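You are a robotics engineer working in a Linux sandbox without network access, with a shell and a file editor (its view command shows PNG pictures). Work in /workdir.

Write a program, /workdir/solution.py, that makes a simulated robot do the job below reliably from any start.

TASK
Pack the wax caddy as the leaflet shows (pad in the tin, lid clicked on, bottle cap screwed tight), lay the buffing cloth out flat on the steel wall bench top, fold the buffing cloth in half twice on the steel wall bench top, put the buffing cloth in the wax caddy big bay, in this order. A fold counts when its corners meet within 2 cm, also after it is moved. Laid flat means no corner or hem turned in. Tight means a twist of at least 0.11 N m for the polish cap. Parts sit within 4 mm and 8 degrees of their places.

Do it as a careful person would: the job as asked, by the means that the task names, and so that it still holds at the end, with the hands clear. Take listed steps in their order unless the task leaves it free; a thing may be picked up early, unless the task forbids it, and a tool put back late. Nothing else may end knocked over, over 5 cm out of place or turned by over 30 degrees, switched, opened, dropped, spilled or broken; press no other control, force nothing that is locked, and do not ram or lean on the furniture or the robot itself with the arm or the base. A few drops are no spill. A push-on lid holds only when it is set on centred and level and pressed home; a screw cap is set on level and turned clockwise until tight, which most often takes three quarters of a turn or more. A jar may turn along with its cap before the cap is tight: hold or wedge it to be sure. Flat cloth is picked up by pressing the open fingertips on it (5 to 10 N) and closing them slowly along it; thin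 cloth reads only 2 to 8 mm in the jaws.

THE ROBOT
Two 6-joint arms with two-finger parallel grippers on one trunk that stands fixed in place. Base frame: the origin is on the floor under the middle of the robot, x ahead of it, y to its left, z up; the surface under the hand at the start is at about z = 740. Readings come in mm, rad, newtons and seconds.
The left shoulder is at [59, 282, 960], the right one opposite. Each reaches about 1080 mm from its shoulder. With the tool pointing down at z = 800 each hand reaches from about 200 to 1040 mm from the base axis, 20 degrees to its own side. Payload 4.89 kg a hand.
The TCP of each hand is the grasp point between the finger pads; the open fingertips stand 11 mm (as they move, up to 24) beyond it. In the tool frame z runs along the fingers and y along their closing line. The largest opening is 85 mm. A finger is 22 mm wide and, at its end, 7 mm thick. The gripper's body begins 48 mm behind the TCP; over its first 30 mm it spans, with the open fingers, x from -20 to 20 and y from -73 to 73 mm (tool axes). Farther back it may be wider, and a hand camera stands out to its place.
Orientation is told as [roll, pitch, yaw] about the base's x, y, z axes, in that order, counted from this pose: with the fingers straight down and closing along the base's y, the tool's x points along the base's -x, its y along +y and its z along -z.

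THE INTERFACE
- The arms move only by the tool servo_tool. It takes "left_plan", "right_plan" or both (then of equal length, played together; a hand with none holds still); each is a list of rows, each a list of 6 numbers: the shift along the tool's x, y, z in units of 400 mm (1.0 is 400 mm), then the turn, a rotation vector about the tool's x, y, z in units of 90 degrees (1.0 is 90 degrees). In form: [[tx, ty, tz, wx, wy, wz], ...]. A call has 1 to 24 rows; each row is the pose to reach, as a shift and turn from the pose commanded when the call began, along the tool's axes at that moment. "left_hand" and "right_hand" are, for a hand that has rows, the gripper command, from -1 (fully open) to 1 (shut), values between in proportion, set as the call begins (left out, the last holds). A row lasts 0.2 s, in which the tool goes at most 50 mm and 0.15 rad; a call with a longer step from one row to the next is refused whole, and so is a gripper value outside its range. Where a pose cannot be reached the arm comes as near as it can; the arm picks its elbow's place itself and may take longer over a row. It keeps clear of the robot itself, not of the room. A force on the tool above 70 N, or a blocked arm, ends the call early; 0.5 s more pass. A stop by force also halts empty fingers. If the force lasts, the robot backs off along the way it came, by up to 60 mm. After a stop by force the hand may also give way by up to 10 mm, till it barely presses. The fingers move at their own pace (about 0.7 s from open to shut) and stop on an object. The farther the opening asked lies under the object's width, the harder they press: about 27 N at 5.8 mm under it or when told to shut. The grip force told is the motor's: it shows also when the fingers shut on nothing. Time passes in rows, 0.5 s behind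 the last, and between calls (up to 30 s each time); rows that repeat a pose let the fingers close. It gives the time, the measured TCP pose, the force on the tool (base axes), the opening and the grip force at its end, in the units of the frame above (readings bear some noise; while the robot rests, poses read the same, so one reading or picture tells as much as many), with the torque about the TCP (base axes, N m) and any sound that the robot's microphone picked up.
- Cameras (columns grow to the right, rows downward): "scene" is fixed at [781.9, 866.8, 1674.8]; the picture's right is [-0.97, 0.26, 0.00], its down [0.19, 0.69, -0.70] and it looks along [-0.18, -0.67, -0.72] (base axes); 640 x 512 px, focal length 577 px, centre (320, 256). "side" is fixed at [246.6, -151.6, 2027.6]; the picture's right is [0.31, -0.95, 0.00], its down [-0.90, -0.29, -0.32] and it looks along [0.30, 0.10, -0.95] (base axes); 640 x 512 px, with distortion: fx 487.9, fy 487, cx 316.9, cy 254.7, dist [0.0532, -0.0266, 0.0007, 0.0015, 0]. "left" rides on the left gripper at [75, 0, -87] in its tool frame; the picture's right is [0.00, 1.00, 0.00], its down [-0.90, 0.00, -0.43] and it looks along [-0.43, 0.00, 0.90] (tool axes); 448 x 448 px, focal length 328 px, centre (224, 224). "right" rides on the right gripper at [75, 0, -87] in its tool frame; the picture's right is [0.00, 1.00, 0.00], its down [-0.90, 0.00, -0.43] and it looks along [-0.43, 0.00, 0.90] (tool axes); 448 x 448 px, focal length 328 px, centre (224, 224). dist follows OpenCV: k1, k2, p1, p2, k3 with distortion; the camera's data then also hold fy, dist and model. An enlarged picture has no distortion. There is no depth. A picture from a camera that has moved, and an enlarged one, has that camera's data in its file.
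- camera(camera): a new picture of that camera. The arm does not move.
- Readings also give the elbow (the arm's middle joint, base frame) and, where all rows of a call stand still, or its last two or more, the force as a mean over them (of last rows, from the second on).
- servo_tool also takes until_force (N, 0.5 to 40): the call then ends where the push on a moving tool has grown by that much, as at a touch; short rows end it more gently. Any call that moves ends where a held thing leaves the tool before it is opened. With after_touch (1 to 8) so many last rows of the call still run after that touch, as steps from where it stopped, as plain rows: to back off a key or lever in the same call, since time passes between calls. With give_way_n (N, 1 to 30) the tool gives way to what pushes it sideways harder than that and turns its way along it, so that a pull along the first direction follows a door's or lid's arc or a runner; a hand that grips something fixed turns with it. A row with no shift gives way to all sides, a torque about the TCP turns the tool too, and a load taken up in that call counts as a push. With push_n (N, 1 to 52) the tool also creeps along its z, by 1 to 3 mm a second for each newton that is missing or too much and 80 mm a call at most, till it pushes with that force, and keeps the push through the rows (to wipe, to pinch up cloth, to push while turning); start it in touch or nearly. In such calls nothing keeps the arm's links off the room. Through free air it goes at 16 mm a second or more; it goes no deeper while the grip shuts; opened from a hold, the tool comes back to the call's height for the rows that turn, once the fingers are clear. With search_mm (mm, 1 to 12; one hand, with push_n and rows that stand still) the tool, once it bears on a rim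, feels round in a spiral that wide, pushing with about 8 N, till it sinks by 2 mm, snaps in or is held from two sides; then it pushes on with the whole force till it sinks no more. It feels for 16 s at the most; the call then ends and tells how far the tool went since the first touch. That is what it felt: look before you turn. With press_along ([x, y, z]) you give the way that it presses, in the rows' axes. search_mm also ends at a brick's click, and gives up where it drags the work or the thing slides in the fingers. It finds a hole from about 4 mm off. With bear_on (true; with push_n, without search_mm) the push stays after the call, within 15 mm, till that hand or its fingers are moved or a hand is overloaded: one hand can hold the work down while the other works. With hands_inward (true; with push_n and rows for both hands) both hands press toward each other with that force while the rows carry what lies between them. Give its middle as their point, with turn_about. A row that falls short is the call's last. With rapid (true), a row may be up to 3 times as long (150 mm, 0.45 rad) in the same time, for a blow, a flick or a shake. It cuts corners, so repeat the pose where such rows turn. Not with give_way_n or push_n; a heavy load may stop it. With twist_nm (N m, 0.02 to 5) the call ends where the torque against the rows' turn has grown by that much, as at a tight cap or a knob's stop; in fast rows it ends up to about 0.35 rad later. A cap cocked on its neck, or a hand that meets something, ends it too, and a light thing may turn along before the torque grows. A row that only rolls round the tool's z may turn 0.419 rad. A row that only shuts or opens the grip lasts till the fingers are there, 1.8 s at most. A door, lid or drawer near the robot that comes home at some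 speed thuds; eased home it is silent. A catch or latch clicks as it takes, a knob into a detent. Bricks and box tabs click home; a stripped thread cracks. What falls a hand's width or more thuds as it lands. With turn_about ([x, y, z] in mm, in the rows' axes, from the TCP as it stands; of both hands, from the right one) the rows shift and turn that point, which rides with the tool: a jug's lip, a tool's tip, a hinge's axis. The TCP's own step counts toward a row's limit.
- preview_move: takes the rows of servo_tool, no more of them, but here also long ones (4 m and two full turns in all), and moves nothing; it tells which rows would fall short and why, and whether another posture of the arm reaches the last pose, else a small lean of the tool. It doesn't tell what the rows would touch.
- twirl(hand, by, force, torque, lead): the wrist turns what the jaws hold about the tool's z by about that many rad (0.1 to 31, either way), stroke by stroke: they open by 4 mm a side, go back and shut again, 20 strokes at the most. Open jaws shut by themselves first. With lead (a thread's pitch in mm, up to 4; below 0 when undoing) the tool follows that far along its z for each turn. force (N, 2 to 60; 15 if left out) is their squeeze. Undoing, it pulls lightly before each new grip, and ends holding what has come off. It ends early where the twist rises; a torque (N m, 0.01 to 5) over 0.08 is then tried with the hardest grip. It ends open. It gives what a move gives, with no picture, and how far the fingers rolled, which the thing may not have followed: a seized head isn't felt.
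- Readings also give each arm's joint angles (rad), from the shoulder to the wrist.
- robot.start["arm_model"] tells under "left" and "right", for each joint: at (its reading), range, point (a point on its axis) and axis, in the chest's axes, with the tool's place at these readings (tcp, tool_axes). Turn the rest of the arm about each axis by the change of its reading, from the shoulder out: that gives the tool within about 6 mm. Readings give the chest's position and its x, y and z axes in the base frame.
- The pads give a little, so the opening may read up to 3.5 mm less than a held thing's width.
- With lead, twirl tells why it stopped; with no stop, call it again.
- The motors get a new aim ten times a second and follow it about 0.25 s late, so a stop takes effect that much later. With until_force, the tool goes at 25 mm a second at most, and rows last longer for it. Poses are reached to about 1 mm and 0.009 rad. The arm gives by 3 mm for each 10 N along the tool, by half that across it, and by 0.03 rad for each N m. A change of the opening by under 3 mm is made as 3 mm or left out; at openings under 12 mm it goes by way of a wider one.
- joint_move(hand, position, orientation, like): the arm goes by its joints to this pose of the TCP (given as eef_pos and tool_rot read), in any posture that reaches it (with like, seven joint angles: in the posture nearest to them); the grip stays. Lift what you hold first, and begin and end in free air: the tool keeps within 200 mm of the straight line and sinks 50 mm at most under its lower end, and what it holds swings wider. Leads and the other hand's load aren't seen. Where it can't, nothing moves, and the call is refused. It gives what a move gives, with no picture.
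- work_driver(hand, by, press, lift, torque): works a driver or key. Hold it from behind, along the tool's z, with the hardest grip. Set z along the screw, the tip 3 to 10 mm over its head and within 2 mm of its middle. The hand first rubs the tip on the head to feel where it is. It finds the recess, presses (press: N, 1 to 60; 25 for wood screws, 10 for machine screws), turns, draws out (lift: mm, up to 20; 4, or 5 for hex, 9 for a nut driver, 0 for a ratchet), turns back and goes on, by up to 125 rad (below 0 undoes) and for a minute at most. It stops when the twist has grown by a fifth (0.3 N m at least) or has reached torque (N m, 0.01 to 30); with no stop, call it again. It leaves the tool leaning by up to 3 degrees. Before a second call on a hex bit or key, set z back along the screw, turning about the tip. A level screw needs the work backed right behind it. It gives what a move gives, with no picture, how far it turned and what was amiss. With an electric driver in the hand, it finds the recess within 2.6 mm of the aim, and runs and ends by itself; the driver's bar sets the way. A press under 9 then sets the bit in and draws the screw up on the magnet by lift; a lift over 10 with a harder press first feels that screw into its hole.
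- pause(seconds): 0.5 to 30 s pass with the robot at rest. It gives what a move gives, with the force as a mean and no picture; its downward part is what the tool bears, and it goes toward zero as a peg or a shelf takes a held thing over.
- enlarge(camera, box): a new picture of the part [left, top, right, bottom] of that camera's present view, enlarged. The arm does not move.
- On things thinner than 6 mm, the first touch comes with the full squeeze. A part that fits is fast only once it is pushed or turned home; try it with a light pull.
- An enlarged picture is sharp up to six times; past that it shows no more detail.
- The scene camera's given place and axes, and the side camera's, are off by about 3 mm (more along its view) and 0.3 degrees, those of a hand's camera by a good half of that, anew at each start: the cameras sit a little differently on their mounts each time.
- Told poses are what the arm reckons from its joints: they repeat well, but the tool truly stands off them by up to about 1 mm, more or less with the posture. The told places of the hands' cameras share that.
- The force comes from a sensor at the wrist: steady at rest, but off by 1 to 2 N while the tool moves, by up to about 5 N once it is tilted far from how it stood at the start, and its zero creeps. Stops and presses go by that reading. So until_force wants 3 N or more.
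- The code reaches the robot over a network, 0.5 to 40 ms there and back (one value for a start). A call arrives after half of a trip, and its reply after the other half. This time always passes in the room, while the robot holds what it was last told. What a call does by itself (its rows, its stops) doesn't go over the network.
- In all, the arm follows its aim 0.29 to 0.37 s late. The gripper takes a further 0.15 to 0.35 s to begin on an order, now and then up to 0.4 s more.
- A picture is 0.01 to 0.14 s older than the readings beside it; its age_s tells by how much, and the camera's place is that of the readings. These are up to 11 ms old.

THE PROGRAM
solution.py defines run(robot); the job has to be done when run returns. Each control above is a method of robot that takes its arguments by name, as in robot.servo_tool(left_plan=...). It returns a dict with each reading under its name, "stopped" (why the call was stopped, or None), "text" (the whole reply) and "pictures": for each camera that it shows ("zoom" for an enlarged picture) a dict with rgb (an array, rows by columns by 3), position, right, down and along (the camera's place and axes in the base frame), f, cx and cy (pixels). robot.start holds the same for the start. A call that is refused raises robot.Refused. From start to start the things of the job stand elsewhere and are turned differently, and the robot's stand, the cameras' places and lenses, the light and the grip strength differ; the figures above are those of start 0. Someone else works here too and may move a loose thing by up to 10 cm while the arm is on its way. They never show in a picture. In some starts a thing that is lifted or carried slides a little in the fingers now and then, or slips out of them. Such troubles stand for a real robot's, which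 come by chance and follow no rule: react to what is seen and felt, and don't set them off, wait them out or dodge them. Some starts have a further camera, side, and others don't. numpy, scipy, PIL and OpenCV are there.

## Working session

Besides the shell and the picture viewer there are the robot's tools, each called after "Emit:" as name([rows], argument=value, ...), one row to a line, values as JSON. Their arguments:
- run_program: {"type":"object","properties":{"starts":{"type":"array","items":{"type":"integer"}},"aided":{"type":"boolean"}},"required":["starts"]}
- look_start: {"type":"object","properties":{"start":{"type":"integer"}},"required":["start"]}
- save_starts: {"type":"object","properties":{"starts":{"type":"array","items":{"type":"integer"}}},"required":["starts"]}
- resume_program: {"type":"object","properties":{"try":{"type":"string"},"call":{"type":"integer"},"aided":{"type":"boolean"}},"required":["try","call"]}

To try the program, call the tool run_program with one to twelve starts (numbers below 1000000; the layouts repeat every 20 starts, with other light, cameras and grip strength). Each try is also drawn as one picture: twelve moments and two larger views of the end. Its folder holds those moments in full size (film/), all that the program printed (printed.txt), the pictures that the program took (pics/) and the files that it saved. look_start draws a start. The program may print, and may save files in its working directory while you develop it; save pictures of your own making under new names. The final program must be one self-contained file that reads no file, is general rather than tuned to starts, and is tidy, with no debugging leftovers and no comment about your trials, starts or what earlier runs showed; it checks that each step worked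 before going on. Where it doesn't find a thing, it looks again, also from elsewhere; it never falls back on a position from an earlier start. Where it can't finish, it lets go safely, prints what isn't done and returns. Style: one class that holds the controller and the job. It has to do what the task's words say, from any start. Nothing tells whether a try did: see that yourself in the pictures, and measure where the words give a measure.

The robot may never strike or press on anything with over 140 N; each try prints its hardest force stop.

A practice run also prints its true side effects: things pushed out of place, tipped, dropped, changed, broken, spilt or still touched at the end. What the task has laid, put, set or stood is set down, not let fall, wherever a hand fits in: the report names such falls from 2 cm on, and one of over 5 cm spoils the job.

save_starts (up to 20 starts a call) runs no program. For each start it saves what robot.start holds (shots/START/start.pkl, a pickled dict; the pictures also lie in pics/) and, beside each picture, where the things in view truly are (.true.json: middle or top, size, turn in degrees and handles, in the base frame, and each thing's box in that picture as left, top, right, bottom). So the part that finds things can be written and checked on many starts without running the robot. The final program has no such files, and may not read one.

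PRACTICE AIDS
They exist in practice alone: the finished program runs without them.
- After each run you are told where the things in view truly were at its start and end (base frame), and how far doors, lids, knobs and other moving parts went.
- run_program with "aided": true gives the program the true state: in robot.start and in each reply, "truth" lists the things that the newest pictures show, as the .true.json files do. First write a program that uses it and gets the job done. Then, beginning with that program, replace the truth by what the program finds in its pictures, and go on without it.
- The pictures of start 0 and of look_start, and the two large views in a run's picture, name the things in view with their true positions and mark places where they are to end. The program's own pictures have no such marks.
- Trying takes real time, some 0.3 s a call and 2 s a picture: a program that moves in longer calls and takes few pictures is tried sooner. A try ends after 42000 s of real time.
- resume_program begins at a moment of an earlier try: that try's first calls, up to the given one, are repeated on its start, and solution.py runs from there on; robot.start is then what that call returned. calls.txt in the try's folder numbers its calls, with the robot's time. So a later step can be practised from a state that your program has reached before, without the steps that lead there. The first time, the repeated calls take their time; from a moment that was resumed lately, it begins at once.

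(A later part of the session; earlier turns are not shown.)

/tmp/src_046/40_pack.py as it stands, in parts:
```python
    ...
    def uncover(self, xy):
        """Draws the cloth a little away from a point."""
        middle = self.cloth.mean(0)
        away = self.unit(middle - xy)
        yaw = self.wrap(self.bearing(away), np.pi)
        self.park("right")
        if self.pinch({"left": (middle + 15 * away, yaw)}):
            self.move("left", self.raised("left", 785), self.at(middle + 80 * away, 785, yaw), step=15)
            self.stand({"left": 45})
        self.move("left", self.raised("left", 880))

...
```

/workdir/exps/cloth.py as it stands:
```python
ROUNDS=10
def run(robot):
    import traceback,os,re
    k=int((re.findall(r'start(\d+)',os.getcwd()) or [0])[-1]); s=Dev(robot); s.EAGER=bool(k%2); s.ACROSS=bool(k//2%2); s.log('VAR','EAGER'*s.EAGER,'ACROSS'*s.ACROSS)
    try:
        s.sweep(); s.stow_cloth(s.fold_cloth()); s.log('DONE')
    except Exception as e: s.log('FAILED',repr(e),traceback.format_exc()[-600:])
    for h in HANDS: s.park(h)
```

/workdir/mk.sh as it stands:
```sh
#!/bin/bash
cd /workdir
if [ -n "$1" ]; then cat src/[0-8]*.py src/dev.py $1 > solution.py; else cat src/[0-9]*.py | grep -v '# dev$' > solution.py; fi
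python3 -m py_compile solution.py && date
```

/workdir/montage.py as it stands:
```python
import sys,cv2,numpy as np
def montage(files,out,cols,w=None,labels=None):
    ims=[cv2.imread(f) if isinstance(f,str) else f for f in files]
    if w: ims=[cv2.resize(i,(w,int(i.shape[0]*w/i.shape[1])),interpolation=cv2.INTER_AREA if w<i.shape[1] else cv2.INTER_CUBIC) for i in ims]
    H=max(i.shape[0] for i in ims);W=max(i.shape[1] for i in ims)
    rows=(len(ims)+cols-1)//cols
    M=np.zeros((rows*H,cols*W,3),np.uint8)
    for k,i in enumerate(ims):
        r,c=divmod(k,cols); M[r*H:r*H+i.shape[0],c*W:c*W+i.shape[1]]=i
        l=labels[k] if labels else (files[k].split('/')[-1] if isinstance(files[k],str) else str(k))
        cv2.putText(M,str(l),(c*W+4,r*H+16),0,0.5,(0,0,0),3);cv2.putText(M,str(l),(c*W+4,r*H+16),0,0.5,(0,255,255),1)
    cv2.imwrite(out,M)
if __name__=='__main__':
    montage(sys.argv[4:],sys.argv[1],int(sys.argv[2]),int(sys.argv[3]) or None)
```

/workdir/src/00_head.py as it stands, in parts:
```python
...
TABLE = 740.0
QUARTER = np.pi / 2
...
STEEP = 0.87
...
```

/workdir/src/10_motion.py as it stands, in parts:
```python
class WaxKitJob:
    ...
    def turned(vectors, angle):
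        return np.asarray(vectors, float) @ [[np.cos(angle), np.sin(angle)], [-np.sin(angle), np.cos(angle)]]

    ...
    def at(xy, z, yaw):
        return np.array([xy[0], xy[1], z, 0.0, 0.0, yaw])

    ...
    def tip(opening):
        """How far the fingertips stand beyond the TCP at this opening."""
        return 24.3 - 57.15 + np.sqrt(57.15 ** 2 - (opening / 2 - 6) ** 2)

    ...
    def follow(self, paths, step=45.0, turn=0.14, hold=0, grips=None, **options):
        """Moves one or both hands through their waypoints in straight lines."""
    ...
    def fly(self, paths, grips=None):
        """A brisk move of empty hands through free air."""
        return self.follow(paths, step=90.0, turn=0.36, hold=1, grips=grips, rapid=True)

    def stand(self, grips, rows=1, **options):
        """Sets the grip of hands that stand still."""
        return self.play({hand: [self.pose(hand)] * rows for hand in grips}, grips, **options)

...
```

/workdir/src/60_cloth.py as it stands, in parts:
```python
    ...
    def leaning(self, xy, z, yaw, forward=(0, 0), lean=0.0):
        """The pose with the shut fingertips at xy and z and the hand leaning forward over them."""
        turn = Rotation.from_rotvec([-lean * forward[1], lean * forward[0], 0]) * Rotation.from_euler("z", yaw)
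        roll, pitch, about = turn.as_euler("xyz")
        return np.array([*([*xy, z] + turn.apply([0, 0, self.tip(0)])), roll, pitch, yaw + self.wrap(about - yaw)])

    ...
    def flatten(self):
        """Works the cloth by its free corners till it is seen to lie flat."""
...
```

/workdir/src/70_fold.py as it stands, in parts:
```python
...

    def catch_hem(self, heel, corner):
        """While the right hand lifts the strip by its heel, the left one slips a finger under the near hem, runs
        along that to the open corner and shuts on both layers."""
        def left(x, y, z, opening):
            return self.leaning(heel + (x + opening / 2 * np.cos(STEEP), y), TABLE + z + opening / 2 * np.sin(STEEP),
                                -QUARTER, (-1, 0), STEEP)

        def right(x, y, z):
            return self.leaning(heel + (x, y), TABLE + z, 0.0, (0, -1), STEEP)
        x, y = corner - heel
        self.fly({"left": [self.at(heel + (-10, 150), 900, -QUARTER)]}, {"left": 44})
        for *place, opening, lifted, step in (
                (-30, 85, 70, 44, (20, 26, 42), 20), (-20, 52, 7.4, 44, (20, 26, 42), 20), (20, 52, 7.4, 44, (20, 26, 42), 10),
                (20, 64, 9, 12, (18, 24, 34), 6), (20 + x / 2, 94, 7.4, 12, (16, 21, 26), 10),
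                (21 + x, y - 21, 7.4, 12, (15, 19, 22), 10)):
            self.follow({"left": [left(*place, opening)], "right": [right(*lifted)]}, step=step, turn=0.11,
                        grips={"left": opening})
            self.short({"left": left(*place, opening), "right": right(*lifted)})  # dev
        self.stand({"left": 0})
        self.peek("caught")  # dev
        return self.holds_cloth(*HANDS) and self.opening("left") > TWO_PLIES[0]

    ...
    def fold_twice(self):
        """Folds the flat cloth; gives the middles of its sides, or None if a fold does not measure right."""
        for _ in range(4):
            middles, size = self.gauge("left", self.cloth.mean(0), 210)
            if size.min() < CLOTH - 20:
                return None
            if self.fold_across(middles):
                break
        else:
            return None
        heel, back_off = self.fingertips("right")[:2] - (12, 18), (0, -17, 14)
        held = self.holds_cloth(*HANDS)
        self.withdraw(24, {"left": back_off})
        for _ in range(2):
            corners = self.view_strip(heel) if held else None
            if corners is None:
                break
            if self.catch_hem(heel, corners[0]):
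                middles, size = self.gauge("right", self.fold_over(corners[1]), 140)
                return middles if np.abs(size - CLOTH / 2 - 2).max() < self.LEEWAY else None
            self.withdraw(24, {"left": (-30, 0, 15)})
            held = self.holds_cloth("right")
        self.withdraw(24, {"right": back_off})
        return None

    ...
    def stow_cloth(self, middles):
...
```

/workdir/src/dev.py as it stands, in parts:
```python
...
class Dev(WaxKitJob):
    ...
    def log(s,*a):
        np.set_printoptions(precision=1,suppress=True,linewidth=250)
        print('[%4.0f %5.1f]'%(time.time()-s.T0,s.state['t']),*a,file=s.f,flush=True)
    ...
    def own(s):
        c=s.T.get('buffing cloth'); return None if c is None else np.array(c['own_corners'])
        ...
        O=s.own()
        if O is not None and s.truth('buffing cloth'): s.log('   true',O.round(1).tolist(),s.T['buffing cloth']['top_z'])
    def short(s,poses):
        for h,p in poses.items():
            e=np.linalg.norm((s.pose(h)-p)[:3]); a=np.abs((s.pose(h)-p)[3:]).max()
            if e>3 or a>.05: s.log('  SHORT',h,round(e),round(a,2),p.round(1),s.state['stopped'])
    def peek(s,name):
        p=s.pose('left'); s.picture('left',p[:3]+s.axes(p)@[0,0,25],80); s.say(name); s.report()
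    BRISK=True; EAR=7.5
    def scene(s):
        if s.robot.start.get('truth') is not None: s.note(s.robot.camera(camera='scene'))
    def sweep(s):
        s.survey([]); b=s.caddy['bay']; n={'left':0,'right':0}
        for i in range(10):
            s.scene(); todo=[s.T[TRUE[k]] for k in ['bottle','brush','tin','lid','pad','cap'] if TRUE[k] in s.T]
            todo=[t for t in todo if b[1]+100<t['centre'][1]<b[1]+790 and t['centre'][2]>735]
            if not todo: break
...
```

```bash
cd /workdir; sed -i 's/if self.pinch({"left": (middle + 15 \* away, yaw)}):/if self.pinch({"left": (middle + 15 * away, yaw)}, [20]):/' src/40_pack.py
cat > exps/f1.py <<'E'
def variant():
    L=open('/workdir/variants.txt').read().strip().split('\n'); open('/workdir/variants.txt','w').write('\n'.join(L[1:])+'\n'); return eval('dict(%s)'%L[0]),L[0]
def run(robot):
    import traceback,os,re
    k=int(re.findall(r'start(\d+)',os.getcwd())[-1]); s=Dev(robot); V,txt=variant(); s.log('VAR',txt); s.__dict__.update(V)
    L=open(V['src']+'/log.txt').read(); v=[float(a) for a in re.findall(r'-?\d+\.?\d*',L.split('survey')[1].split('{')[0])]
    s.caddy={'bay':np.array(v[:2])}; s.leaflet=np.array(v[2:6]).reshape(2,2); s.scene(); O=s.own()[:,:2]; s.cloth=np.vstack([np.linspace(O[i],O[(i+1)%4],150) for i in range(4)])
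    s.work=np.array([min(760, s.leaflet[:, 0].min() - 45) - 195, max(s.caddy["bay"][1] + 380, 10)])
    try:
        if V.get('flatten'): s.rounds=ROUNDS-V['flatten']; s.flatten()
        m=s.fold_twice(); s.log('folded',m)
        if V.get('stow') and m is not None: s.stow_cloth(m); s.log('DONE')
    except Exception as e: s.log('FAILED',repr(e),traceback.format_exc()[-600:])
E
./mk.sh exps/cloth.py; python3 mock2.py; grep -c . /tmp/mock/log.txt; tail -30 /tmp/mock/log.txt | cut -c1-200; sed -n 150,170p runs/046_start76/calls.txt; grep survey runs/046_start76/log.txt
```

```text
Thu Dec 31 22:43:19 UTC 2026
mock ok 198 calls 278 s
73
[   3 206.9] fold1 laid | l [668.5, -25.3, 769.5] F[0.0, 0.0, 0.0] o2.0 g0.0 | r [394.5, -25.3, 769.5] F[0.0, 0.0, 0.0] o2.0 g0.0  
[   3 212.1] STRIP heel [382.5 -25. ] near [382.5 123.5] far [679.5 123.5] hinge [679.5 -25. ]
[   3 212.1]    true [[843.0, 354.0, 741.0], [905.0, 299.0, 758.0], [734.0, 218.0, 742.0], [780.0, 389.0, 741.0]] 804.0
[   3 223.1] caught | l [389.0, 102.5, 767.5] F[0.0, 0.0, 0.0] o2.0 g0.0 | r [397.5, -24.3, 777.5] F[0.0, 0.0, 0.0] o2.0 g0.0  
[   3 223.1]    true [[843.0, 354.0, 741.0], [905.0, 299.0, 758.0], [734.0, 218.0, 742.0], [780.0, 389.0, 741.0]] 804.0
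[   3 228.9] STRIP heel [382.5 -25. ] near [382.5 123.5] far [679.5 123.5] hinge [679.5 -25. ]
[   3 228.9]    true [[843.0, 354.0, 741.0], [905.0, 299.0, 758.0], [734.0, 218.0, 742.0], [780.0, 389.0, 741.0]] 804.0
[   3 239.9] caught | l [389.0, 102.5, 767.5] F[0.0, 0.0, 0.0] o2.0 g0.0 | r [397.5, -24.3, 777.5] F[0.0, 0.0, 0.0] o2.0 g0.0  
[   3 239.9]    true [[843.0, 354.0, 741.0], [905.0, 299.0, 758.0], [734.0, 218.0, 742.0], [780.0, 389.0, 741.0]] 804.0
[   3 246.1] REFOLD
[   4 254.5] VIEW p41 0.984 1 804.0 0.8 1.4 1.8 2.1 [[843, 354, 741], [905, 299, 758], [734, 218, 742], [780, 389, 741]]
[   4 254.5] flat? side 288 dent 1 ['1.2', '0.7', '3.4', '3.1']
[   4 256.2] REFOLD
[   4 264.0] VIEW p47 0.984 1 804.0 0.8 1.4 1.8 2.1 [[843, 354, 741], [905, 299, 758], [734, 218, 742], [780, 389, 741]]
[   4 264.0] flat? side 288 dent 1 ['1.2', '0.7', '3.4', '3.1']
[   4 265.7] REFOLD
[   4 273.9] VIEW p53 0.984 1 804.0 0.8 1.4 1.8 2.1 [[843, 354, 741], [905, 299, 758], [734, 218, 742], [780, 389, 741]]
[   4 273.9] flat? side 288 dent 1 ['1.2', '0.7', '3.4', '3.1']
[   4 275.6] REFOLD
[   4 275.6] FAILED Unfinished('the cloth could not be laid flat') Traceback (most recent call last):
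  File "/workdir/solution.py", line 1403, in run
    s.sweep(); s.stow_cloth(s.fold_cloth()); s.log('DONE')
                            ~~~~~~~~~~~~^^
  File "/workdir/solution.py", line 1306, in fold_cloth
    self.flatten()
    ~~~~~~~~~~~~^^
  File "/workdir/solution.py", line 1162, in flatten
    raise Unfinished("the cloth could not be laid flat")
<run_path>.Unfinished: the cloth could not be laid flat

150 203.3 s enlarge
151 204.6 s servo_tool
152 204.6 s enlarge
153 206.4 s servo_tool
154 206.4 s enlarge
155 208.1 s servo_tool
156 208.1 s enlarge
157 210.0 s servo_tool
158 210.0 s enlarge
159 212.0 s servo_tool
160 213.0 s pause
161 213.0 s enlarge
162 215.2 s servo_tool
163 216.3 s servo_tool
164 217.3 s pause
165 217.3 s enlarge
166 219.6 s servo_tool
167 220.8 s servo_tool
168 222.0 s servo_tool
169 227.8 s servo_tool
170 229.0 s servo_tool
[  43  13.0] survey [ 585. -329.] [ 701.7 -179.7  716.3  240.1] {}
```

```bash
cd /workdir; grep -n '2\.0\|, *2)' mock.py | head; sed -i 's/max(2,/max(2.5,/; s/max(2\.0,/max(2.5,/' mock.py; python3 mock2.py;  tail -12 /tmp/mock/log.txt | cut -c1-200; ./mk.sh exps/f1.py; cat > variants.txt <<'E'
src='/workdir/runs/046_start76',BRISK=True,stow=1
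src='/workdir/runs/046_start76',BRISK=False
E
```

```text
42:            if abs(e[-1])>2.96: print('joint7',h,round(e[-1],2),s.st[h+'_eef_pos'])
mock ok 198 calls 278 s
[   4 275.6] REFOLD
[   4 275.6] FAILED Unfinished('the cloth could not be laid flat') Traceback (most recent call last):
  File "/workdir/solution.py", line 1403, in run
    s.sweep(); s.stow_cloth(s.fold_cloth()); s.log('DONE')
                            ~~~~~~~~~~~~^^
  File "/workdir/solution.py", line 1306, in fold_cloth
    self.flatten()
    ~~~~~~~~~~~~^^
  File "/workdir/solution.py", line 1162, in flatten
    raise Unfinished("the cloth could not be laid flat")
<run_path>.Unfinished: the cloth could not be laid flat

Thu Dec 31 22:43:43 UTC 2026
```

Emit:
resume_program(try="046_start76", call=158, aided=true)

```text
start 76: the program ran to its end; ended at 290 s after 50 calls; force stops 0; side effects: none; picture: runs/048_start76/film.png
truly, at the start (base frame, mm): paste wax tin middle [390.0, 90.0, 759.0], turned -141.0 degrees; polish bottle middle [397.0, 353.0, 784.0], turned -170.0 degrees; detail brush middle [406.0, 175.0, 778.0], turned -149.0 degrees; applicator pad middle [581.0, 107.0, 748.0], turned -98.0 degrees; wax tin lid middle [497.0, 33.0, 752.0], turned 34.0 degrees; polish cap middle [483.0, 145.0, 748.0], turned -101.0 degrees; buffing cloth middle [722.0, 420.0, 756.0], its own corners [[801.0, 490.0, 741.0], [815.0, 385.0, 758.0], [606.0, 362.0, 741.0], [727.0, 507.0, 741.0]], 31% lying open; steel wall bench top top [580.0, 5.0, 740.0], turned -90.0 degrees; wax caddy big bay top [591.0, -330.0, 744.0], turned -90.0 degrees; leaflet middle [805.0, 26.0, 873.0], turned -92.0 degrees; wax caddy middle [630.0, -330.0, 755.0], turned -90.0 degrees
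truly, at the end (base frame, mm): paste wax tin middle [414.0, 555.0, 759.0], turned -144.0 degrees; polish bottle middle [274.0, 568.0, 784.0], turned -169.0 degrees; detail brush middle [344.0, 555.0, 778.0], turned -146.0 degrees; applicator pad middle [345.0, 486.0, 748.0], turned -101.0 degrees; wax tin lid middle [282.0, 469.0, 752.0], turned 35.0 degrees; polish cap middle [416.0, 486.0, 748.0], turned -102.0 degrees; buffing cloth middle [502.0, 56.0, 743.0], its own corners [[649.0, 128.0, 745.0], [651.0, 121.0, 741.0], [354.0, 125.0, 741.0], [355.0, 125.0, 744.0]], 49% lying open; steel wall bench top top [580.0, 5.0, 740.0], turned -90.0 degrees; wax caddy big bay top [591.0, -330.0, 744.0], turned -90.0 degrees; leaflet middle [805.0, 26.0, 873.0], turned -92.0 degrees; wax caddy middle [630.0, -330.0, 755.0], turned -90.0 degrees
```

```bash
cd /workdir; cat runs/048*/log.txt | cut -c1-260
```

```text
[   0 210.0] VAR src='/workdir/runs/046_start76',BRISK=True,stow=1
[  25 217.5] GAUGE p1 size [302.1 301.6] spread 414 [[616, 182, 744], [601, -112, 743], [310, -91, 741], [326, 198, 741]] mid [[470.4, 190.7], [314.5, 53.1], [456.3, -106.3], [611.7, 35.7]] diff [ 0.2 -2.4]
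[  25 217.5] spots {'left': (array([600.,  36.]), -3), 'right': (array([326.,  52.]), -3)}
[ 116 228.0] shut | l [600.3, 35.8, 765.6] F[-0.2, -0.9, 6.8] o2.4 g14.2 | r [326.9, 52.6, 765.5] F[0.9, -0.4, 6.8] o2.4 g40.0  
[ 132 229.3] trial | l [599.9, 35.6, 783.0] F[-0.3, 0.3, -0.1] o2.4 g13.9 | r [326.3, 51.5, 782.1] F[0.2, 0.4, -0.9] o2.4 g39.7  
[ 236 237.3] fold1 laid | l [645.4, -22.1, 770.4] F[-0.8, 2.3, -3.2] o2.4 g13.8 | r [371.0, -22.6, 769.0] F[-1.0, -0.4, 1.4] o2.4 g39.7  
[ 296 243.8] STRIP heel [359.  -22.3] near [359.  126.9] far [656.  130.4] hinge [660.2 -22.3]
[ 296 243.8]    true [[655.0, 130.0, 745.0], [657.0, 123.0, 741.0], [362.0, 125.0, 741.0], [362.0, 128.0, 743.0]] 762.0
[ 394 255.5] slip stop | l [365.8, 103.9, 767.5] F[1.4, -1.0, 2.2] o11.7 g0.0 | r [373.3, -21.8, 777.3] F[-0.7, -0.5, 1.4] o2.4 g39.8 stopped in row 4 (left hand): the held thing left the tool; the comman 
[ 412 257.7] caught | l [366.0, 105.5, 767.5] F[1.8, -1.3, 2.2] o1.5 g40.0 | r [374.3, -21.6, 777.3] F[-1.2, -0.2, 1.3] o2.4 g40.0  
[ 412 257.7]    true [[650.0, 127.0, 745.0], [652.0, 120.0, 741.0], [361.0, 125.0, 744.0], [369.0, 131.0, 765.0]] 771.0
[ 471 265.0] STRIP heel [359.  -22.3] near [353.4 124.1] far [651.1 127.6] hinge [654.6 -25.8]
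[ 471 265.0]    true [[650.0, 127.0, 745.0], [652.0, 120.0, 741.0], [356.0, 124.0, 741.0], [357.0, 125.0, 743.0]] 771.0
[ 569 275.9] slip stop | l [360.3, 103.3, 767.2] F[1.9, -1.0, 2.3] o11.7 g0.0 | r [373.8, -21.5, 777.5] F[-0.7, -0.7, 1.6] o2.4 g40.0 stopped in row 3 (left hand): the held thing left the tool; the comman 
[ 636 282.3] caught | l [360.1, 103.0, 767.3] F[1.7, -0.8, 2.1] o2.0 g8.7 | r [373.9, -21.5, 777.5] F[-0.8, -0.5, 1.2] o2.4 g40.2  
[ 636 282.3]    true [[650.0, 126.0, 745.0], [652.0, 120.0, 741.0], [358.0, 125.0, 741.0], [368.0, 129.0, 764.0]] 771.0
[ 686 289.9] folded None
```

```bash
cd /workdir; ls runs/048_start76 runs/048_start76/film; python3 montage.py m1.png 3 500 runs/048_start76/p00[3-6]*.png runs/046_start76/p041*.png runs/046_start76/p040*.png; cat exps/body_trace.py; ls runs/043*/ 
```

```text
runs/048_start76:
calls.txt
film
film.png
log.txt
p001_gauge_.json
p001_gauge_.png
p002_gauge_.json
p002_gauge_.png
p003_view_strip_.json
p003_view_strip_.png
p004_peek_caught.json
p004_peek_caught.png
p005_view_strip_.json
p005_view_strip_.png
p006_peek_caught.json
p006_peek_caught.png
pics
printed.txt
solution.py

runs/048_start76/film:
00_0s.png
01_17s.png
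02_39s.png
03_57s.png
04_74s.png
05_93s.png
06_120s.png
07_144s.png
08_170s.png
09_203s.png
10_248s.png
11_290s.png
    O=s.own(); near=np.argsort(O[:,0])[:2]; far=np.argsort(O[:,0])[2:]; vC=O[near,1].mean()-o[1]; uC=O[near,0].mean()-o[0]; s.log('uC,vC',uC,vC)
    tau=g('tau',.87); RH=now('right')[1]; dep=g('dep',20)
    def spat(u,v,op,z=7.4): return fr(o+[u,v,z]+op/2*np.array([np.cos(tau),0,np.sin(tau)]),np.pi,tau,-QUARTER)
    def rep(n): s.picture('left',s.pose('left')[:3],60) if False else see(n)
    v0=g('v0',52); hz=g('hz',42); op=g('op',12); O0=g('O0',44)
    s.fly({'left':[s.at(o[:2]+[-20,150],900,-QUARTER)]},{'left':O0})
    glide({'right':[(o+[12+g('su',8),18+g('sv',8),hz],RH)],'left':[spat(-40,v0+40,O0,z=70)]},step=20,turn=.14)
    glide({'left':[spat(-20,v0,O0)]},step=20); see('before')
    glide({'left':[spat(dep,v0,O0)]},step=10); see('under')
    glide({'left':[spat(dep,v0+12,op,9)],'right':[(o+[18,24,hz-8],RH)]},step=6,grips={'left':op}); see('narrow')
    ve=vC-g('ve',20)
    glide({'left':[spat(dep,v0+42,op),spat(dep+uC,ve,op)],'right':[(o+[16,21,26],RH),(o+[15,19,22],RH)]},step=10); see('corner')
    s.stand({'left':0}); see('caught')
    O=s.own(); pl,Rl=now('left'); ax=Rl.apply([0,0,-1.]); lu=float(np.clip(((pl-O[near].mean(0))@ax),5,35)); lv=O[near,1].mean()-pl[1]; s.log('lu,lv',lu,lv)
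    F=O[far].mean(0)-o; Lf=g('lf',.7); yl=pl[1]-o[1]
    def hem(x,z,lean,tw,dy=0,dz=0):
        return fr(o+[x-lu*np.sin(lean),yl+dy,z-lu*np.cos(lean)],0,lean,-QUARTER),fr(o+[x+12*np.cos(tw),18+dy,z+dz-12*abs(np.sin(tw))],-QUARTER,.87,tw)
    def go(*Q,**k): glide({'left':[q[0] for q in Q],'right':[q[1] for q in Q]},**k)
    D=g('D',60); go(hem(-D,g('zd',35),-.5,d(-15)),turn=.14); see('dragged'); F=s.own()[far].mean(0)-o
    mid=F[0]-g('mid',146); dy=F[1]-lv-yl
    go(hem(mid-90,100,-.35,d(-50)),hem(mid,g('top',155),0,d(-90),dy/2),turn=.14); see('over')
    go(hem(mid+70,g('z1',128),.3,d(-115),dy),turn=.14); see('fore',half=110)
    go(hem(mid+108,g('z2',78),.5,d(-135),dy),turn=.14); see('coming',half=110)
    F=s.own()[far].mean(0)-o; dy=F[1]-lv-yl
    go(hem(F[0]-g('short',9),13+lu*np.cos(Lf),Lf,d(-160),dy,-6),turn=.14,step=15); see('laid')
    s.stand({'left':14,'right':16}); ways={}
    for h in HANDS:
        p,R=now(h); q=p+(np.array([lu+8,0,6]) if h=='left' else np.array([0,-24,6])); ways[h]=[(q,R),(q+[0,0,70],R)]
    glide(ways,step=10); s.park('right'); top('FOLD2','left',o[:2]+[220-D,75])
calls.txt
film
film.png
log.txt
p001_run_.json
p001_run_.png
p002_see_before.json
p002_see_before.png
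p003_see_under.json
p003_see_under.png
p004_see_narrow.json
p004_see_narrow.png
p005_see_corner.json
p005_see_corner.png
p006_see_caught.json
p006_see_caught.png
p007_see_dragged.json
p007_see_dragged.png
p008_see_over.json
p008_see_over.png
p009_see_fore.json
p009_see_fore.png
p010_see_coming.json
p010_see_coming.png
p011_see_laid.json
p011_see_laid.png
p012_top_FOLD2.json
p012_top_FOLD2.png
pics
printed.txt
solution.py
```

View /workdir/m1.png

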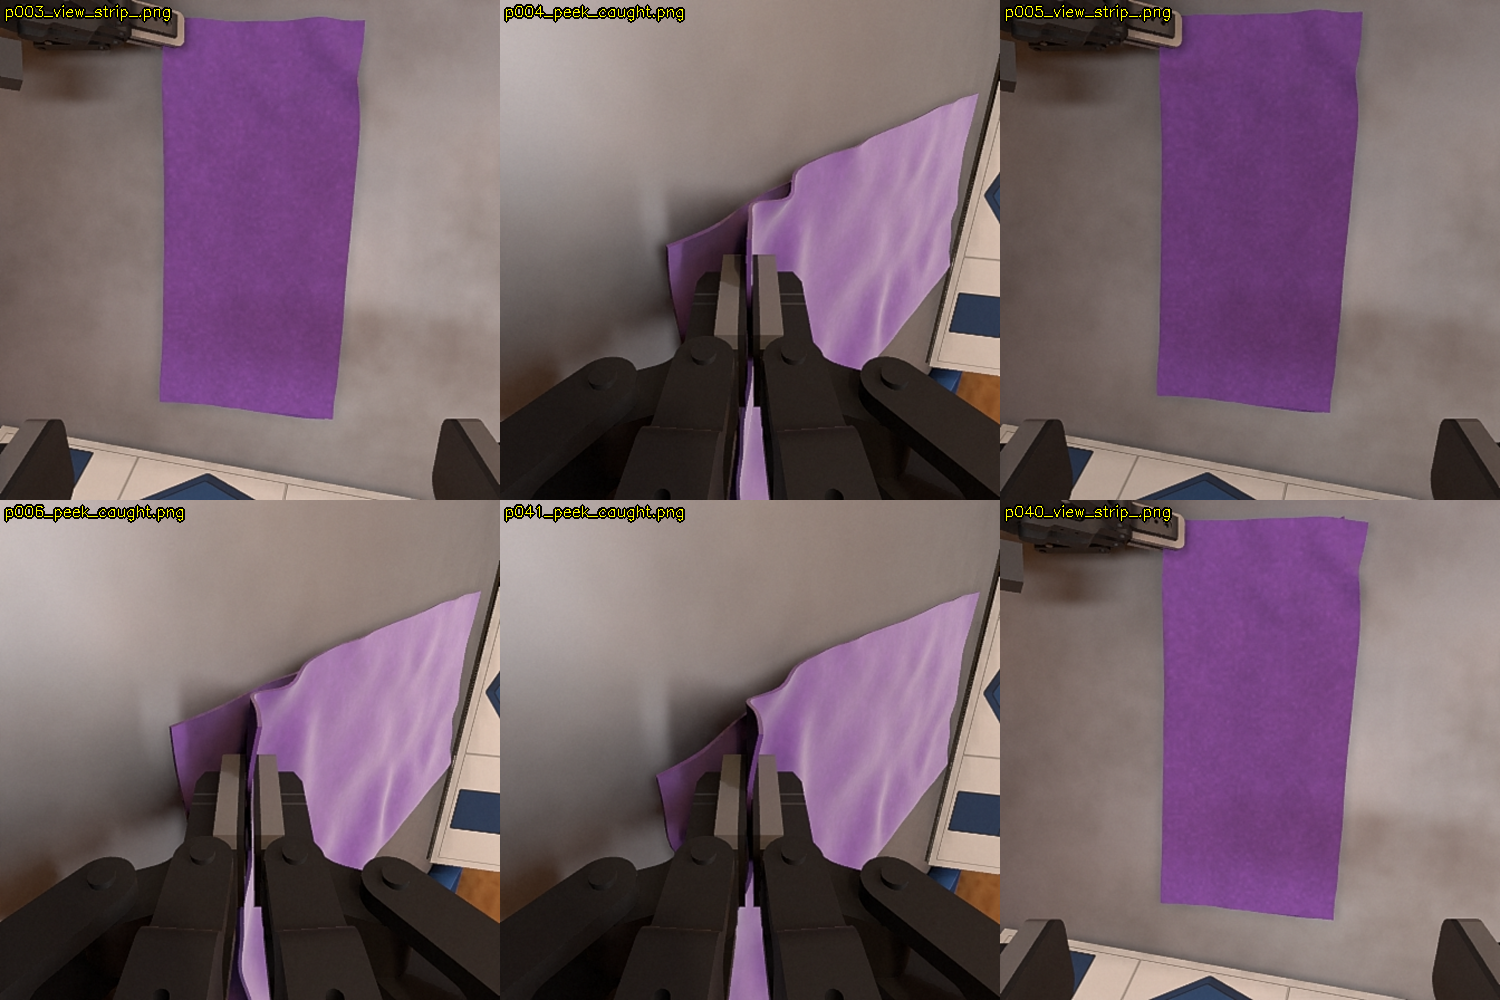

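```bash
cd /workdir; python3 montage.py m1.png 4 450 runs/043*/p00[2-5]*.png runs/040*/p00[2-5]*.png; grep -h 'VAR\|before\|under\|narrow\|corner' runs/04[0-3]*/log.txt | cut -c1-220; cat exps/head.py | tail -3; ls exps
```

```text
[   0 157.6] VAR pre=1
[ 206 176.4] before | l [364.4, -1.4, 777.5] F[-1.6, 5.1, -2.4] o40.3 g0.0 | r [407.0, -54.1, 820.1] F[0.8, 1.7, -1.4] o2.6 g42.8  
[ 206 176.4]    before spread 301 [[379, 70, 744], [675, 82, 745], [680, 79, 742], [384, 68, 741]] 814.0
[ 208 176.4]    before spread 301 [[379, 70, 744], [675, 82, 745], [680, 79, 742], [384, 68, 741]] 814.0
[ 229 177.9] under | l [403.8, -1.1, 778.6] F[-3.7, 4.0, -1.9] o40.3 g0.1 | r [407.4, -53.9, 820.0] F[2.9, 2.6, -2.4] o2.6 g42.6  
[ 229 177.9]    under spread 297 [[386, 49, 743], [674, 81, 745], [680, 79, 742], [384, 61, 741]] 813.0
[ 261 180.8] corner | l [406.1, 64.6, 778.4] F[-1.3, 4.6, -2.5] o40.3 g0.1 | r [402.5, -62.9, 780.6] F[1.1, 2.0, -0.3] o2.6 g42.5  
[ 261 180.8]    corner spread 284 [[398, 68, 762], [676, 80, 745], [681, 77, 742], [399, 88, 757]] 774.0
[   0 157.6] VAR op=12
[ 236 175.9] before | l [366.1, -12.9, 779.2] F[-1.6, 4.7, -2.6] o44.5 g0.0 | r [410.9, -57.0, 797.6] F[1.0, 1.7, -1.2] o2.6 g43.2  
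[ 236 175.9]    before spread 301 [[389, 81, 742], [685, 86, 745], [690, 83, 742], [393, 78, 741]] 791.0
[ 260 177.6] under | l [406.6, -12.6, 780.1] F[-1.8, 4.6, -3.1] o44.5 g0.1 | r [410.9, -56.9, 797.6] F[0.8, 1.9, -1.2] o2.6 g42.7  
[ 260 177.6]    under spread 301 [[389, 81, 742], [685, 86, 745], [690, 83, 742], [393, 77, 741]] 791.0
[ 289 179.7] narrow | l [396.3, 0.3, 769.1] F[-1.7, 4.5, -2.7] o12.5 g0.1 | r [407.9, -58.8, 790.3] F[1.0, 1.8, -0.4] o2.6 g43.4  
[ 289 179.7]    narrow spread 300 [[387, 82, 742], [682, 85, 745], [687, 82, 742], [392, 77, 741]] 784.0
[ 319 181.8] corner | l [396.8, 62.6, 768.0] F[-1.2, 4.8, -2.8] o12.5 g0.0 | r [405.1, -63.7, 777.2] F[1.0, 2.0, -0.1] o2.6 g42.7  
[ 319 181.8]    corner spread 293 [[395, 84, 763], [682, 85, 745], [687, 82, 742], [401, 85, 756]] 771.0
[   0 157.6] VAR op=6
[ 241 176.1] before | l [365.2, -11.3, 778.3] F[-1.9, 5.0, -2.4] o44.5 g0.0 | r [409.2, -56.0, 797.2] F[0.8, 1.7, -1.0] o2.6 g42.8  
[ 241 176.1]    before spread 301 [[389, 83, 742], [685, 85, 745], [690, 83, 742], [394, 80, 741]] 791.0
[ 262 177.8] under | l [405.4, -11.9, 780.2] F[-1.6, 4.7, -2.7] o44.5 g0.1 | r [409.3, -55.9, 797.1] F[1.0, 2.2, -1.1] o2.6 g43.1  
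[ 262 177.8]    under spread 301 [[389, 83, 742], [685, 85, 745], [690, 83, 742], [393, 79, 741]] 791.0
[ 290 179.9] narrow | l [393.5, 0.8, 767.2] F[-1.1, 4.1, -2.0] o5.8 g0.7 | r [408.3, -57.9, 789.3] F[0.7, 2.7, -1.1] o2.6 g43.4  
[ 290 179.9]    narrow spread 300 [[386, 82, 742], [681, 84, 745], [686, 81, 742], [391, 77, 741]] 783.0
[ 313 181.7] corner | l [394.5, 53.5, 764.7] F[-1.2, 4.5, -2.8] o5.8 g0.0 | r [404.9, -62.3, 778.8] F[1.0, 1.8, -0.4] o2.6 g42.7  
[ 313 181.7]    corner spread 293 [[393, 88, 757], [681, 84, 745], [686, 81, 742], [399, 87, 749]] 772.0
[   0 157.6] VAR op=12
[ 217 175.8] before | l [365.6, -11.6, 778.9] F[-1.8, 4.8, -2.8] o44.2 g0.1 | r [409.9, -56.8, 797.8] F[0.9, 1.9, -1.0] o2.6 g42.9  
[ 217 175.8]    before spread 301 [[389, 82, 742], [685, 85, 745], [690, 83, 742], [394, 79, 741]] 791.0
[ 237 177.5] under | l [406.2, -13.0, 780.2] F[-1.9, 5.0, -2.7] o44.2 g0.1 | r [409.9, -56.8, 797.8] F[0.6, 1.7, -0.8] o2.6 g42.6  
[ 237 177.5]    under spread 301 [[389, 82, 742], [685, 85, 745], [690, 83, 742], [393, 78, 741]] 791.0
[ 259 179.5] narrow | l [394.9, -0.1, 768.8] F[-1.7, 4.8, -2.8] o12.2 g0.0 | r [407.9, -58.6, 788.8] F[0.8, 2.0, -0.2] o2.6 g43.0  
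[ 259 179.5]    narrow spread 300 [[387, 83, 742], [682, 84, 745], [687, 82, 742], [391, 78, 741]] 783.0
[ 286 181.6] corner | l [397.4, 62.8, 767.9] F[-1.3, 5.1, -3.0] o12.2 g0.0 | r [405.2, -63.6, 777.7] F[0.6, 2.4, -0.1] o2.6 g42.5  
[ 286 181.6]    corner spread 293 [[395, 84, 763], [682, 84, 745], [687, 82, 742], [401, 85, 757]] 771.0
    s.work=np.array([min(760, s.leaflet[:, 0].min() - 45) - 195, max(bay[1] + 380, 10)])
    def jaw(name,half=60,dz=-30): s.picture('left',s.pose('left')[:3]+[0,14,dz],half); s.say(name); report(name)
    both=lambda v:dict.fromkeys(HANDS,v)
base.py
base2.py
body_base.py
body_base2.py
body_f.py
body_f1.py
body_flap.py
body_heel.py
body_hook.py
body_trace.py
body_z2.py
cloth.py
f.py
f1.py
flap.py
fold2_carry.py
fold2_regrip.py
full.py
head.py
head2.py
heel.py
hook.py
near.py
pack_aided.py
square.py
tamp.py
trace.py
v2.py
z2.py
zlay.py
```

View /workdir/m1.png

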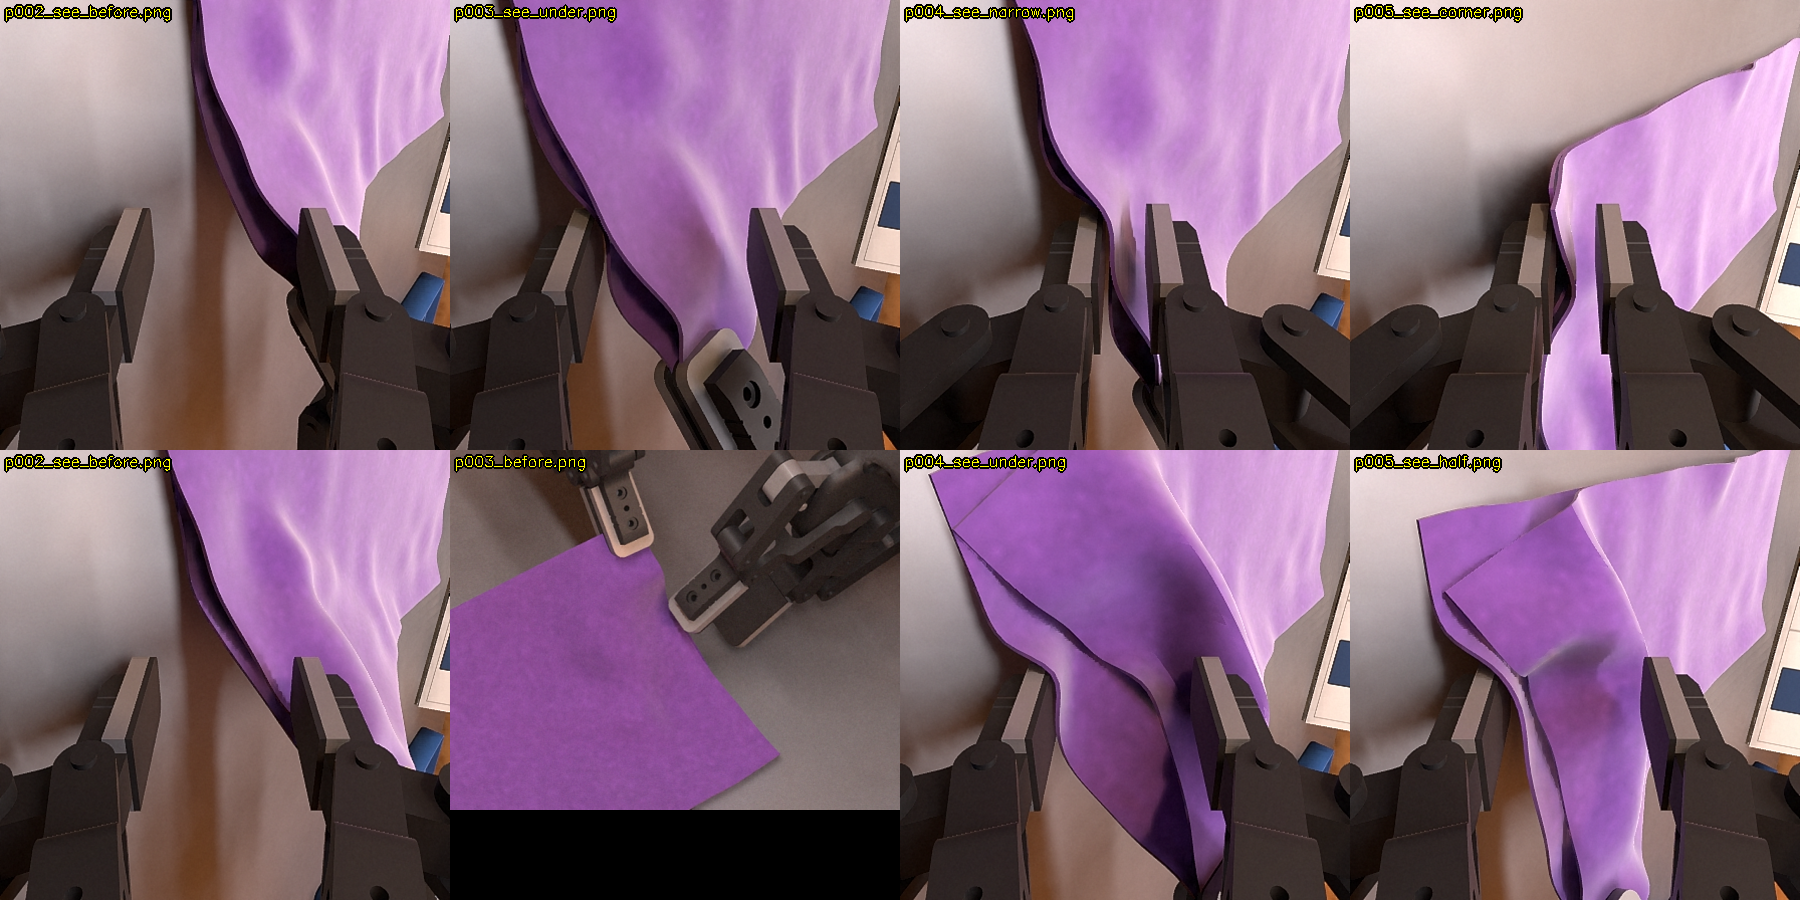

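```bash
cd /workdir; python3 - <<'E'
def sub(f,a,b):
    s=open('src/'+f).read(); assert s.count(a)==1,(f,a,s.count(a)); open('src/'+f,'w').write(s.replace(a,b))
s=open('src/70_fold.py').read()
a=s.index('    def catch_hem'); b=s.index('        self.stand({"left": 0})')
s=s[:a]+'''    def catch_hem(self, heel, corner, entry):
        """While the right hand lifts the strip by its heel, the left one slips a finger under the near hem, entry
        from the crease, runs along that hem to the open corner and shuts on both layers."""
        def left(x, y, z, opening):
            ahead, up = self.turned([self.tip(0) - self.tip(opening), opening / 2], STEEP - QUARTER)
            return self.leaning(heel + (x + ahead, y), TABLE + z + up, -QUARTER, (-1, 0), STEEP)

        def right(x, y, z):
            return self.leaning(heel + (x, y), TABLE + z, 0.0, (0, -1), STEEP)
        x, y = corner - heel
        self.fly({"left": [self.at(heel + (0, 150), 900, -QUARTER)]}, {"left": 76})
        for *place, opening, lifted, step in (
                (-20, 85, 60, 76, (20, 26, 42), 20), (-14, entry, 8, 76, (20, 26, 42), 20),
                (22, entry, 8, 76, (20, 26, 42), 10), (22, 48, 9, 44, (20, 26, 42), 6), (20, 64, 9, 12, (18, 24, 34), 6),
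                (20 + x / 2, 94, 7.4, 12, (16, 21, 26), 10), (21 + x, y - 21, 7.4, 12, (15, 19, 22), 10)):
            self.follow({"left": [left(*place, opening)], "right": [right(*lifted)]}, step=step, turn=0.11,
                        grips={"left": opening})
            self.short({"left": left(*place, opening), "right": right(*lifted)})  # dev
            if place[1] == entry or self.PEEK and place[1] < 70: self.peek("at%d_%d" % tuple(place[:2]))  # dev
'''+s[b:]
open('src/70_fold.py','w').write(s)
sub('70_fold.py','''        for _ in range(2):
            corners = self.view_strip''','''        for entry in (30, 20):
            corners = self.view_strip''')
sub('70_fold.py','self.catch_hem(heel, corners[0])','self.catch_hem(heel, corners[0], entry)')
sub('dev.py',"BRISK=True; EAR=7.5","BRISK=True; EAR=7.5; PEEK=False")
E
sed -i 's/^\(.*\)opening\(.*\)2\.0\b/&/' mock.py; grep -n "opening" mock.py | head -5; ./mk.sh exps/f1.py; cat > variants.txt <<'E'
src='/workdir/runs/046_start76',BRISK=True,stow=1,PEEK=True
E
python3 - <<'E'
import numpy as np
S=.87
t=lambda v,a:np.array(v)@[[np.cos(a),np.sin(a)],[-np.sin(a),np.cos(a)]]
print(t([0,22],S-np.pi/2),22*np.cos(S),22*np.sin(S),t([10,0],S-np.pi/2))
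E
```

```text
27:            if h+'_hand' in k: assert rows and -1<=k[h+'_hand']<=1; s.st[h+'_opening']=max(s.width(h),(1-k[h+'_hand'])*42.5)
36:            if h in s.held and s.st[h+'_opening']>s.held[h]['size'][0]+1: del s.held[h]
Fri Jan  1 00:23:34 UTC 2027
[14.18618404 16.81523661] 14.186184039280027 16.815236614561112 [ 7.64328937 -6.44826547]
```

Emit:
resume_program(try="046_start76", call=158, aided=true)

```text
start 76: the program ran to its end; ended at 287 s after 51 calls; force stops 0; side effects: none; picture: runs/049_start76/film.png
truly, at the start (base frame, mm): paste wax tin middle [390.0, 90.0, 759.0], turned -141.0 degrees; polish bottle middle [397.0, 353.0, 784.0], turned -170.0 degrees; detail brush middle [406.0, 175.0, 778.0], turned -149.0 degrees; applicator pad middle [581.0, 107.0, 748.0], turned -98.0 degrees; wax tin lid middle [497.0, 33.0, 752.0], turned 34.0 degrees; polish cap middle [483.0, 145.0, 748.0], turned -101.0 degrees; buffing cloth middle [722.0, 420.0, 756.0], its own corners [[801.0, 490.0, 741.0], [815.0, 385.0, 758.0], [606.0, 362.0, 741.0], [727.0, 507.0, 741.0]], 31% lying open; steel wall bench top top [580.0, 5.0, 740.0], turned -90.0 degrees; wax caddy big bay top [591.0, -330.0, 744.0], turned -90.0 degrees; leaflet middle [805.0, 26.0, 873.0], turned -92.0 degrees; wax caddy middle [630.0, -330.0, 755.0], turned -90.0 degrees
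truly, at the end (base frame, mm): paste wax tin middle [414.0, 555.0, 759.0], turned -144.0 degrees; polish bottle middle [274.0, 568.0, 784.0], turned -169.0 degrees; detail brush middle [344.0, 555.0, 778.0], turned -146.0 degrees; applicator pad middle [345.0, 486.0, 748.0], turned -101.0 degrees; wax tin lid middle [282.0, 469.0, 752.0], turned 35.0 degrees; polish cap middle [416.0, 486.0, 748.0], turned -102.0 degrees; buffing cloth middle [481.0, 60.0, 744.0], its own corners [[549.0, 132.0, 743.0], [552.0, 127.0, 741.0], [532.0, 143.0, 747.0], [546.0, 138.0, 742.0]], 28% lying open; steel wall bench top top [580.0, 5.0, 740.0], turned -90.0 degrees; wax caddy big bay top [591.0, -330.0, 744.0], turned -90.0 degrees; leaflet middle [805.0, 26.0, 873.0], turned -92.0 degrees; wing nut middle [510.0, 820.0, 750.0], turned -90.0 degrees
```

```bash
cd /workdir; cat runs/049*/log.txt | cut -c1-260; python3 montage.py m1.png 4 450 runs/049*/p00[4-9]*.png runs/049*/p01[0-5]*.png
```

```text
[   0 210.0] VAR src='/workdir/runs/046_start76',BRISK=True,stow=1,PEEK=True
[  23 217.2] GAUGE p1 size [302.3 301.1] spread 414 [[616, 182, 744], [601, -112, 743], [310, -91, 741], [326, 198, 741]] mid [[470.2, 190.7], [314.5, 53.2], [456.4, -106.3], [611.7, 35.7]] diff [ 0.4 -2.2]
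[  23 217.2] spots {'left': (array([600.,  36.]), -3), 'right': (array([326.,  52.]), -3)}
[  74 224.8] shut | l [600.8, 36.0, 765.8] F[-0.1, -1.1, 6.5] o2.4 g39.8 | r [326.8, 53.3, 765.9] F[1.4, -0.7, 6.7] o2.4 g39.7  
[  87 226.0] trial | l [599.7, 36.3, 781.8] F[0.3, 0.3, 0.1] o2.4 g39.9 | r [325.9, 52.7, 782.1] F[0.3, 0.3, -0.7] o2.4 g39.8  
[ 180 235.7] fold1 laid | l [644.8, -24.6, 770.2] F[-0.7, 2.6, -3.3] o2.4 g39.5 | r [371.9, -24.7, 769.3] F[-0.8, -0.4, 0.9] o2.4 g39.7  
[ 234 242.2] STRIP heel [359.9 -24.4] near [359.2 124.1] far [656.9 127.6] hinge [660.4 -24.4]
[ 234 242.2]    true [[655.0, 127.0, 745.0], [658.0, 121.0, 741.0], [363.0, 123.0, 741.0], [362.0, 125.0, 743.0]] 762.0
[ 285 247.7] at-14_30 | l [359.8, 6.0, 786.1] F[1.9, -1.2, 2.4] o75.9 g0.0 | r [379.8, -17.3, 797.5] F[-0.8, -0.4, 0.6] o2.4 g39.7  
[ 285 247.7]    true [[655.0, 127.0, 745.0], [658.0, 121.0, 741.0], [362.0, 120.0, 741.0], [361.0, 122.0, 743.0]] 791.0
[ 294 249.2] at22_30 | l [395.5, 5.4, 786.3] F[1.6, -1.0, 2.4] o75.9 g0.1 | r [380.3, -15.9, 797.6] F[-0.9, -0.5, 0.8] o2.4 g40.0  
[ 294 249.2]    true [[655.0, 127.0, 745.0], [658.0, 121.0, 741.0], [362.0, 119.0, 741.0], [361.0, 122.0, 743.0]] 791.0
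[ 307 250.8] at22_48 | l [379.7, 23.6, 780.2] F[1.7, -0.9, 2.4] o44.0 g0.1 | r [379.8, -17.3, 797.3] F[-0.8, -0.6, 1.2] o2.4 g39.6  
[ 307 250.8]    true [[655.0, 127.0, 745.0], [658.0, 121.0, 741.0], [362.0, 120.0, 741.0], [362.0, 122.0, 743.0]] 790.0
[ 328 252.4] at20_64 | l [364.7, 40.4, 769.1] F[1.8, -0.9, 2.6] o12.1 g0.0 | r [377.6, -18.1, 789.5] F[-1.0, -0.3, 1.5] o2.4 g39.6  
[ 328 252.4]    true [[655.0, 127.0, 745.0], [658.0, 121.0, 741.0], [363.0, 122.0, 741.0], [362.0, 124.0, 743.0]] 783.0
[ 419 260.7] caught | l [365.3, 102.5, 768.3] F[1.5, -1.0, 2.1] o2.9 g12.8 | r [374.6, -23.6, 776.5] F[-0.6, -0.6, 1.5] o2.4 g39.1  
[ 419 260.7]    true [[655.0, 127.0, 745.0], [658.0, 121.0, 741.0], [373.0, 128.0, 759.0], [368.0, 125.0, 766.0]] 770.0
[ 530 269.0] FAR expected [551.7 123.5] seen [543.3 138.9]
[ 530 269.0]    true [[541.0, 138.0, 745.0], [545.0, 133.0, 741.0], [468.0, 128.0, 849.0], [471.0, 124.0, 855.0]] 858.0
[ 558 271.5] laid | l [536.2, 117.5, 772.7] F[1.0, -2.4, -2.6] o2.9 g12.5 | r [527.9, -9.6, 771.0] F[-1.3, 2.8, 1.9] o2.4 g39.5  
[ 558 271.5]    true [[547.0, 135.0, 745.0], [550.0, 130.0, 741.0], [528.0, 143.0, 764.0], [533.0, 139.0, 769.0]] 769.0
[ 621 286.6] GAUGE p11 size [152.7 162.2] spread 26 [[549, 132, 743], [552, 127, 741], [532, 143, 747], [546, 138, 742]] mid [[471.8, 132.0], [406.6, 48.9], [485.9, -21.1], [555.5, 58.9]] diff [-3.9 -5. ]
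[ 621 286.6] folded [[471.8 132. ]
 [406.6  48.9]
 [485.9 -21.1]
 [555.5  58.9]]
[ 621 286.6] FAILED TypeError("'int' object is not callable") Traceback (most recent call last):
  File "solution.py", line 1410, in run
    if V.get('stow') and m is not None: s.stow_cloth(m); s.log('DONE')
                                        ~~~~~~~~~~~~^^^
  File "solution.py", line 1316, in stow_cloth
    heel = self.stow(middles, heel)
TypeError: 'int' object is not callable
```

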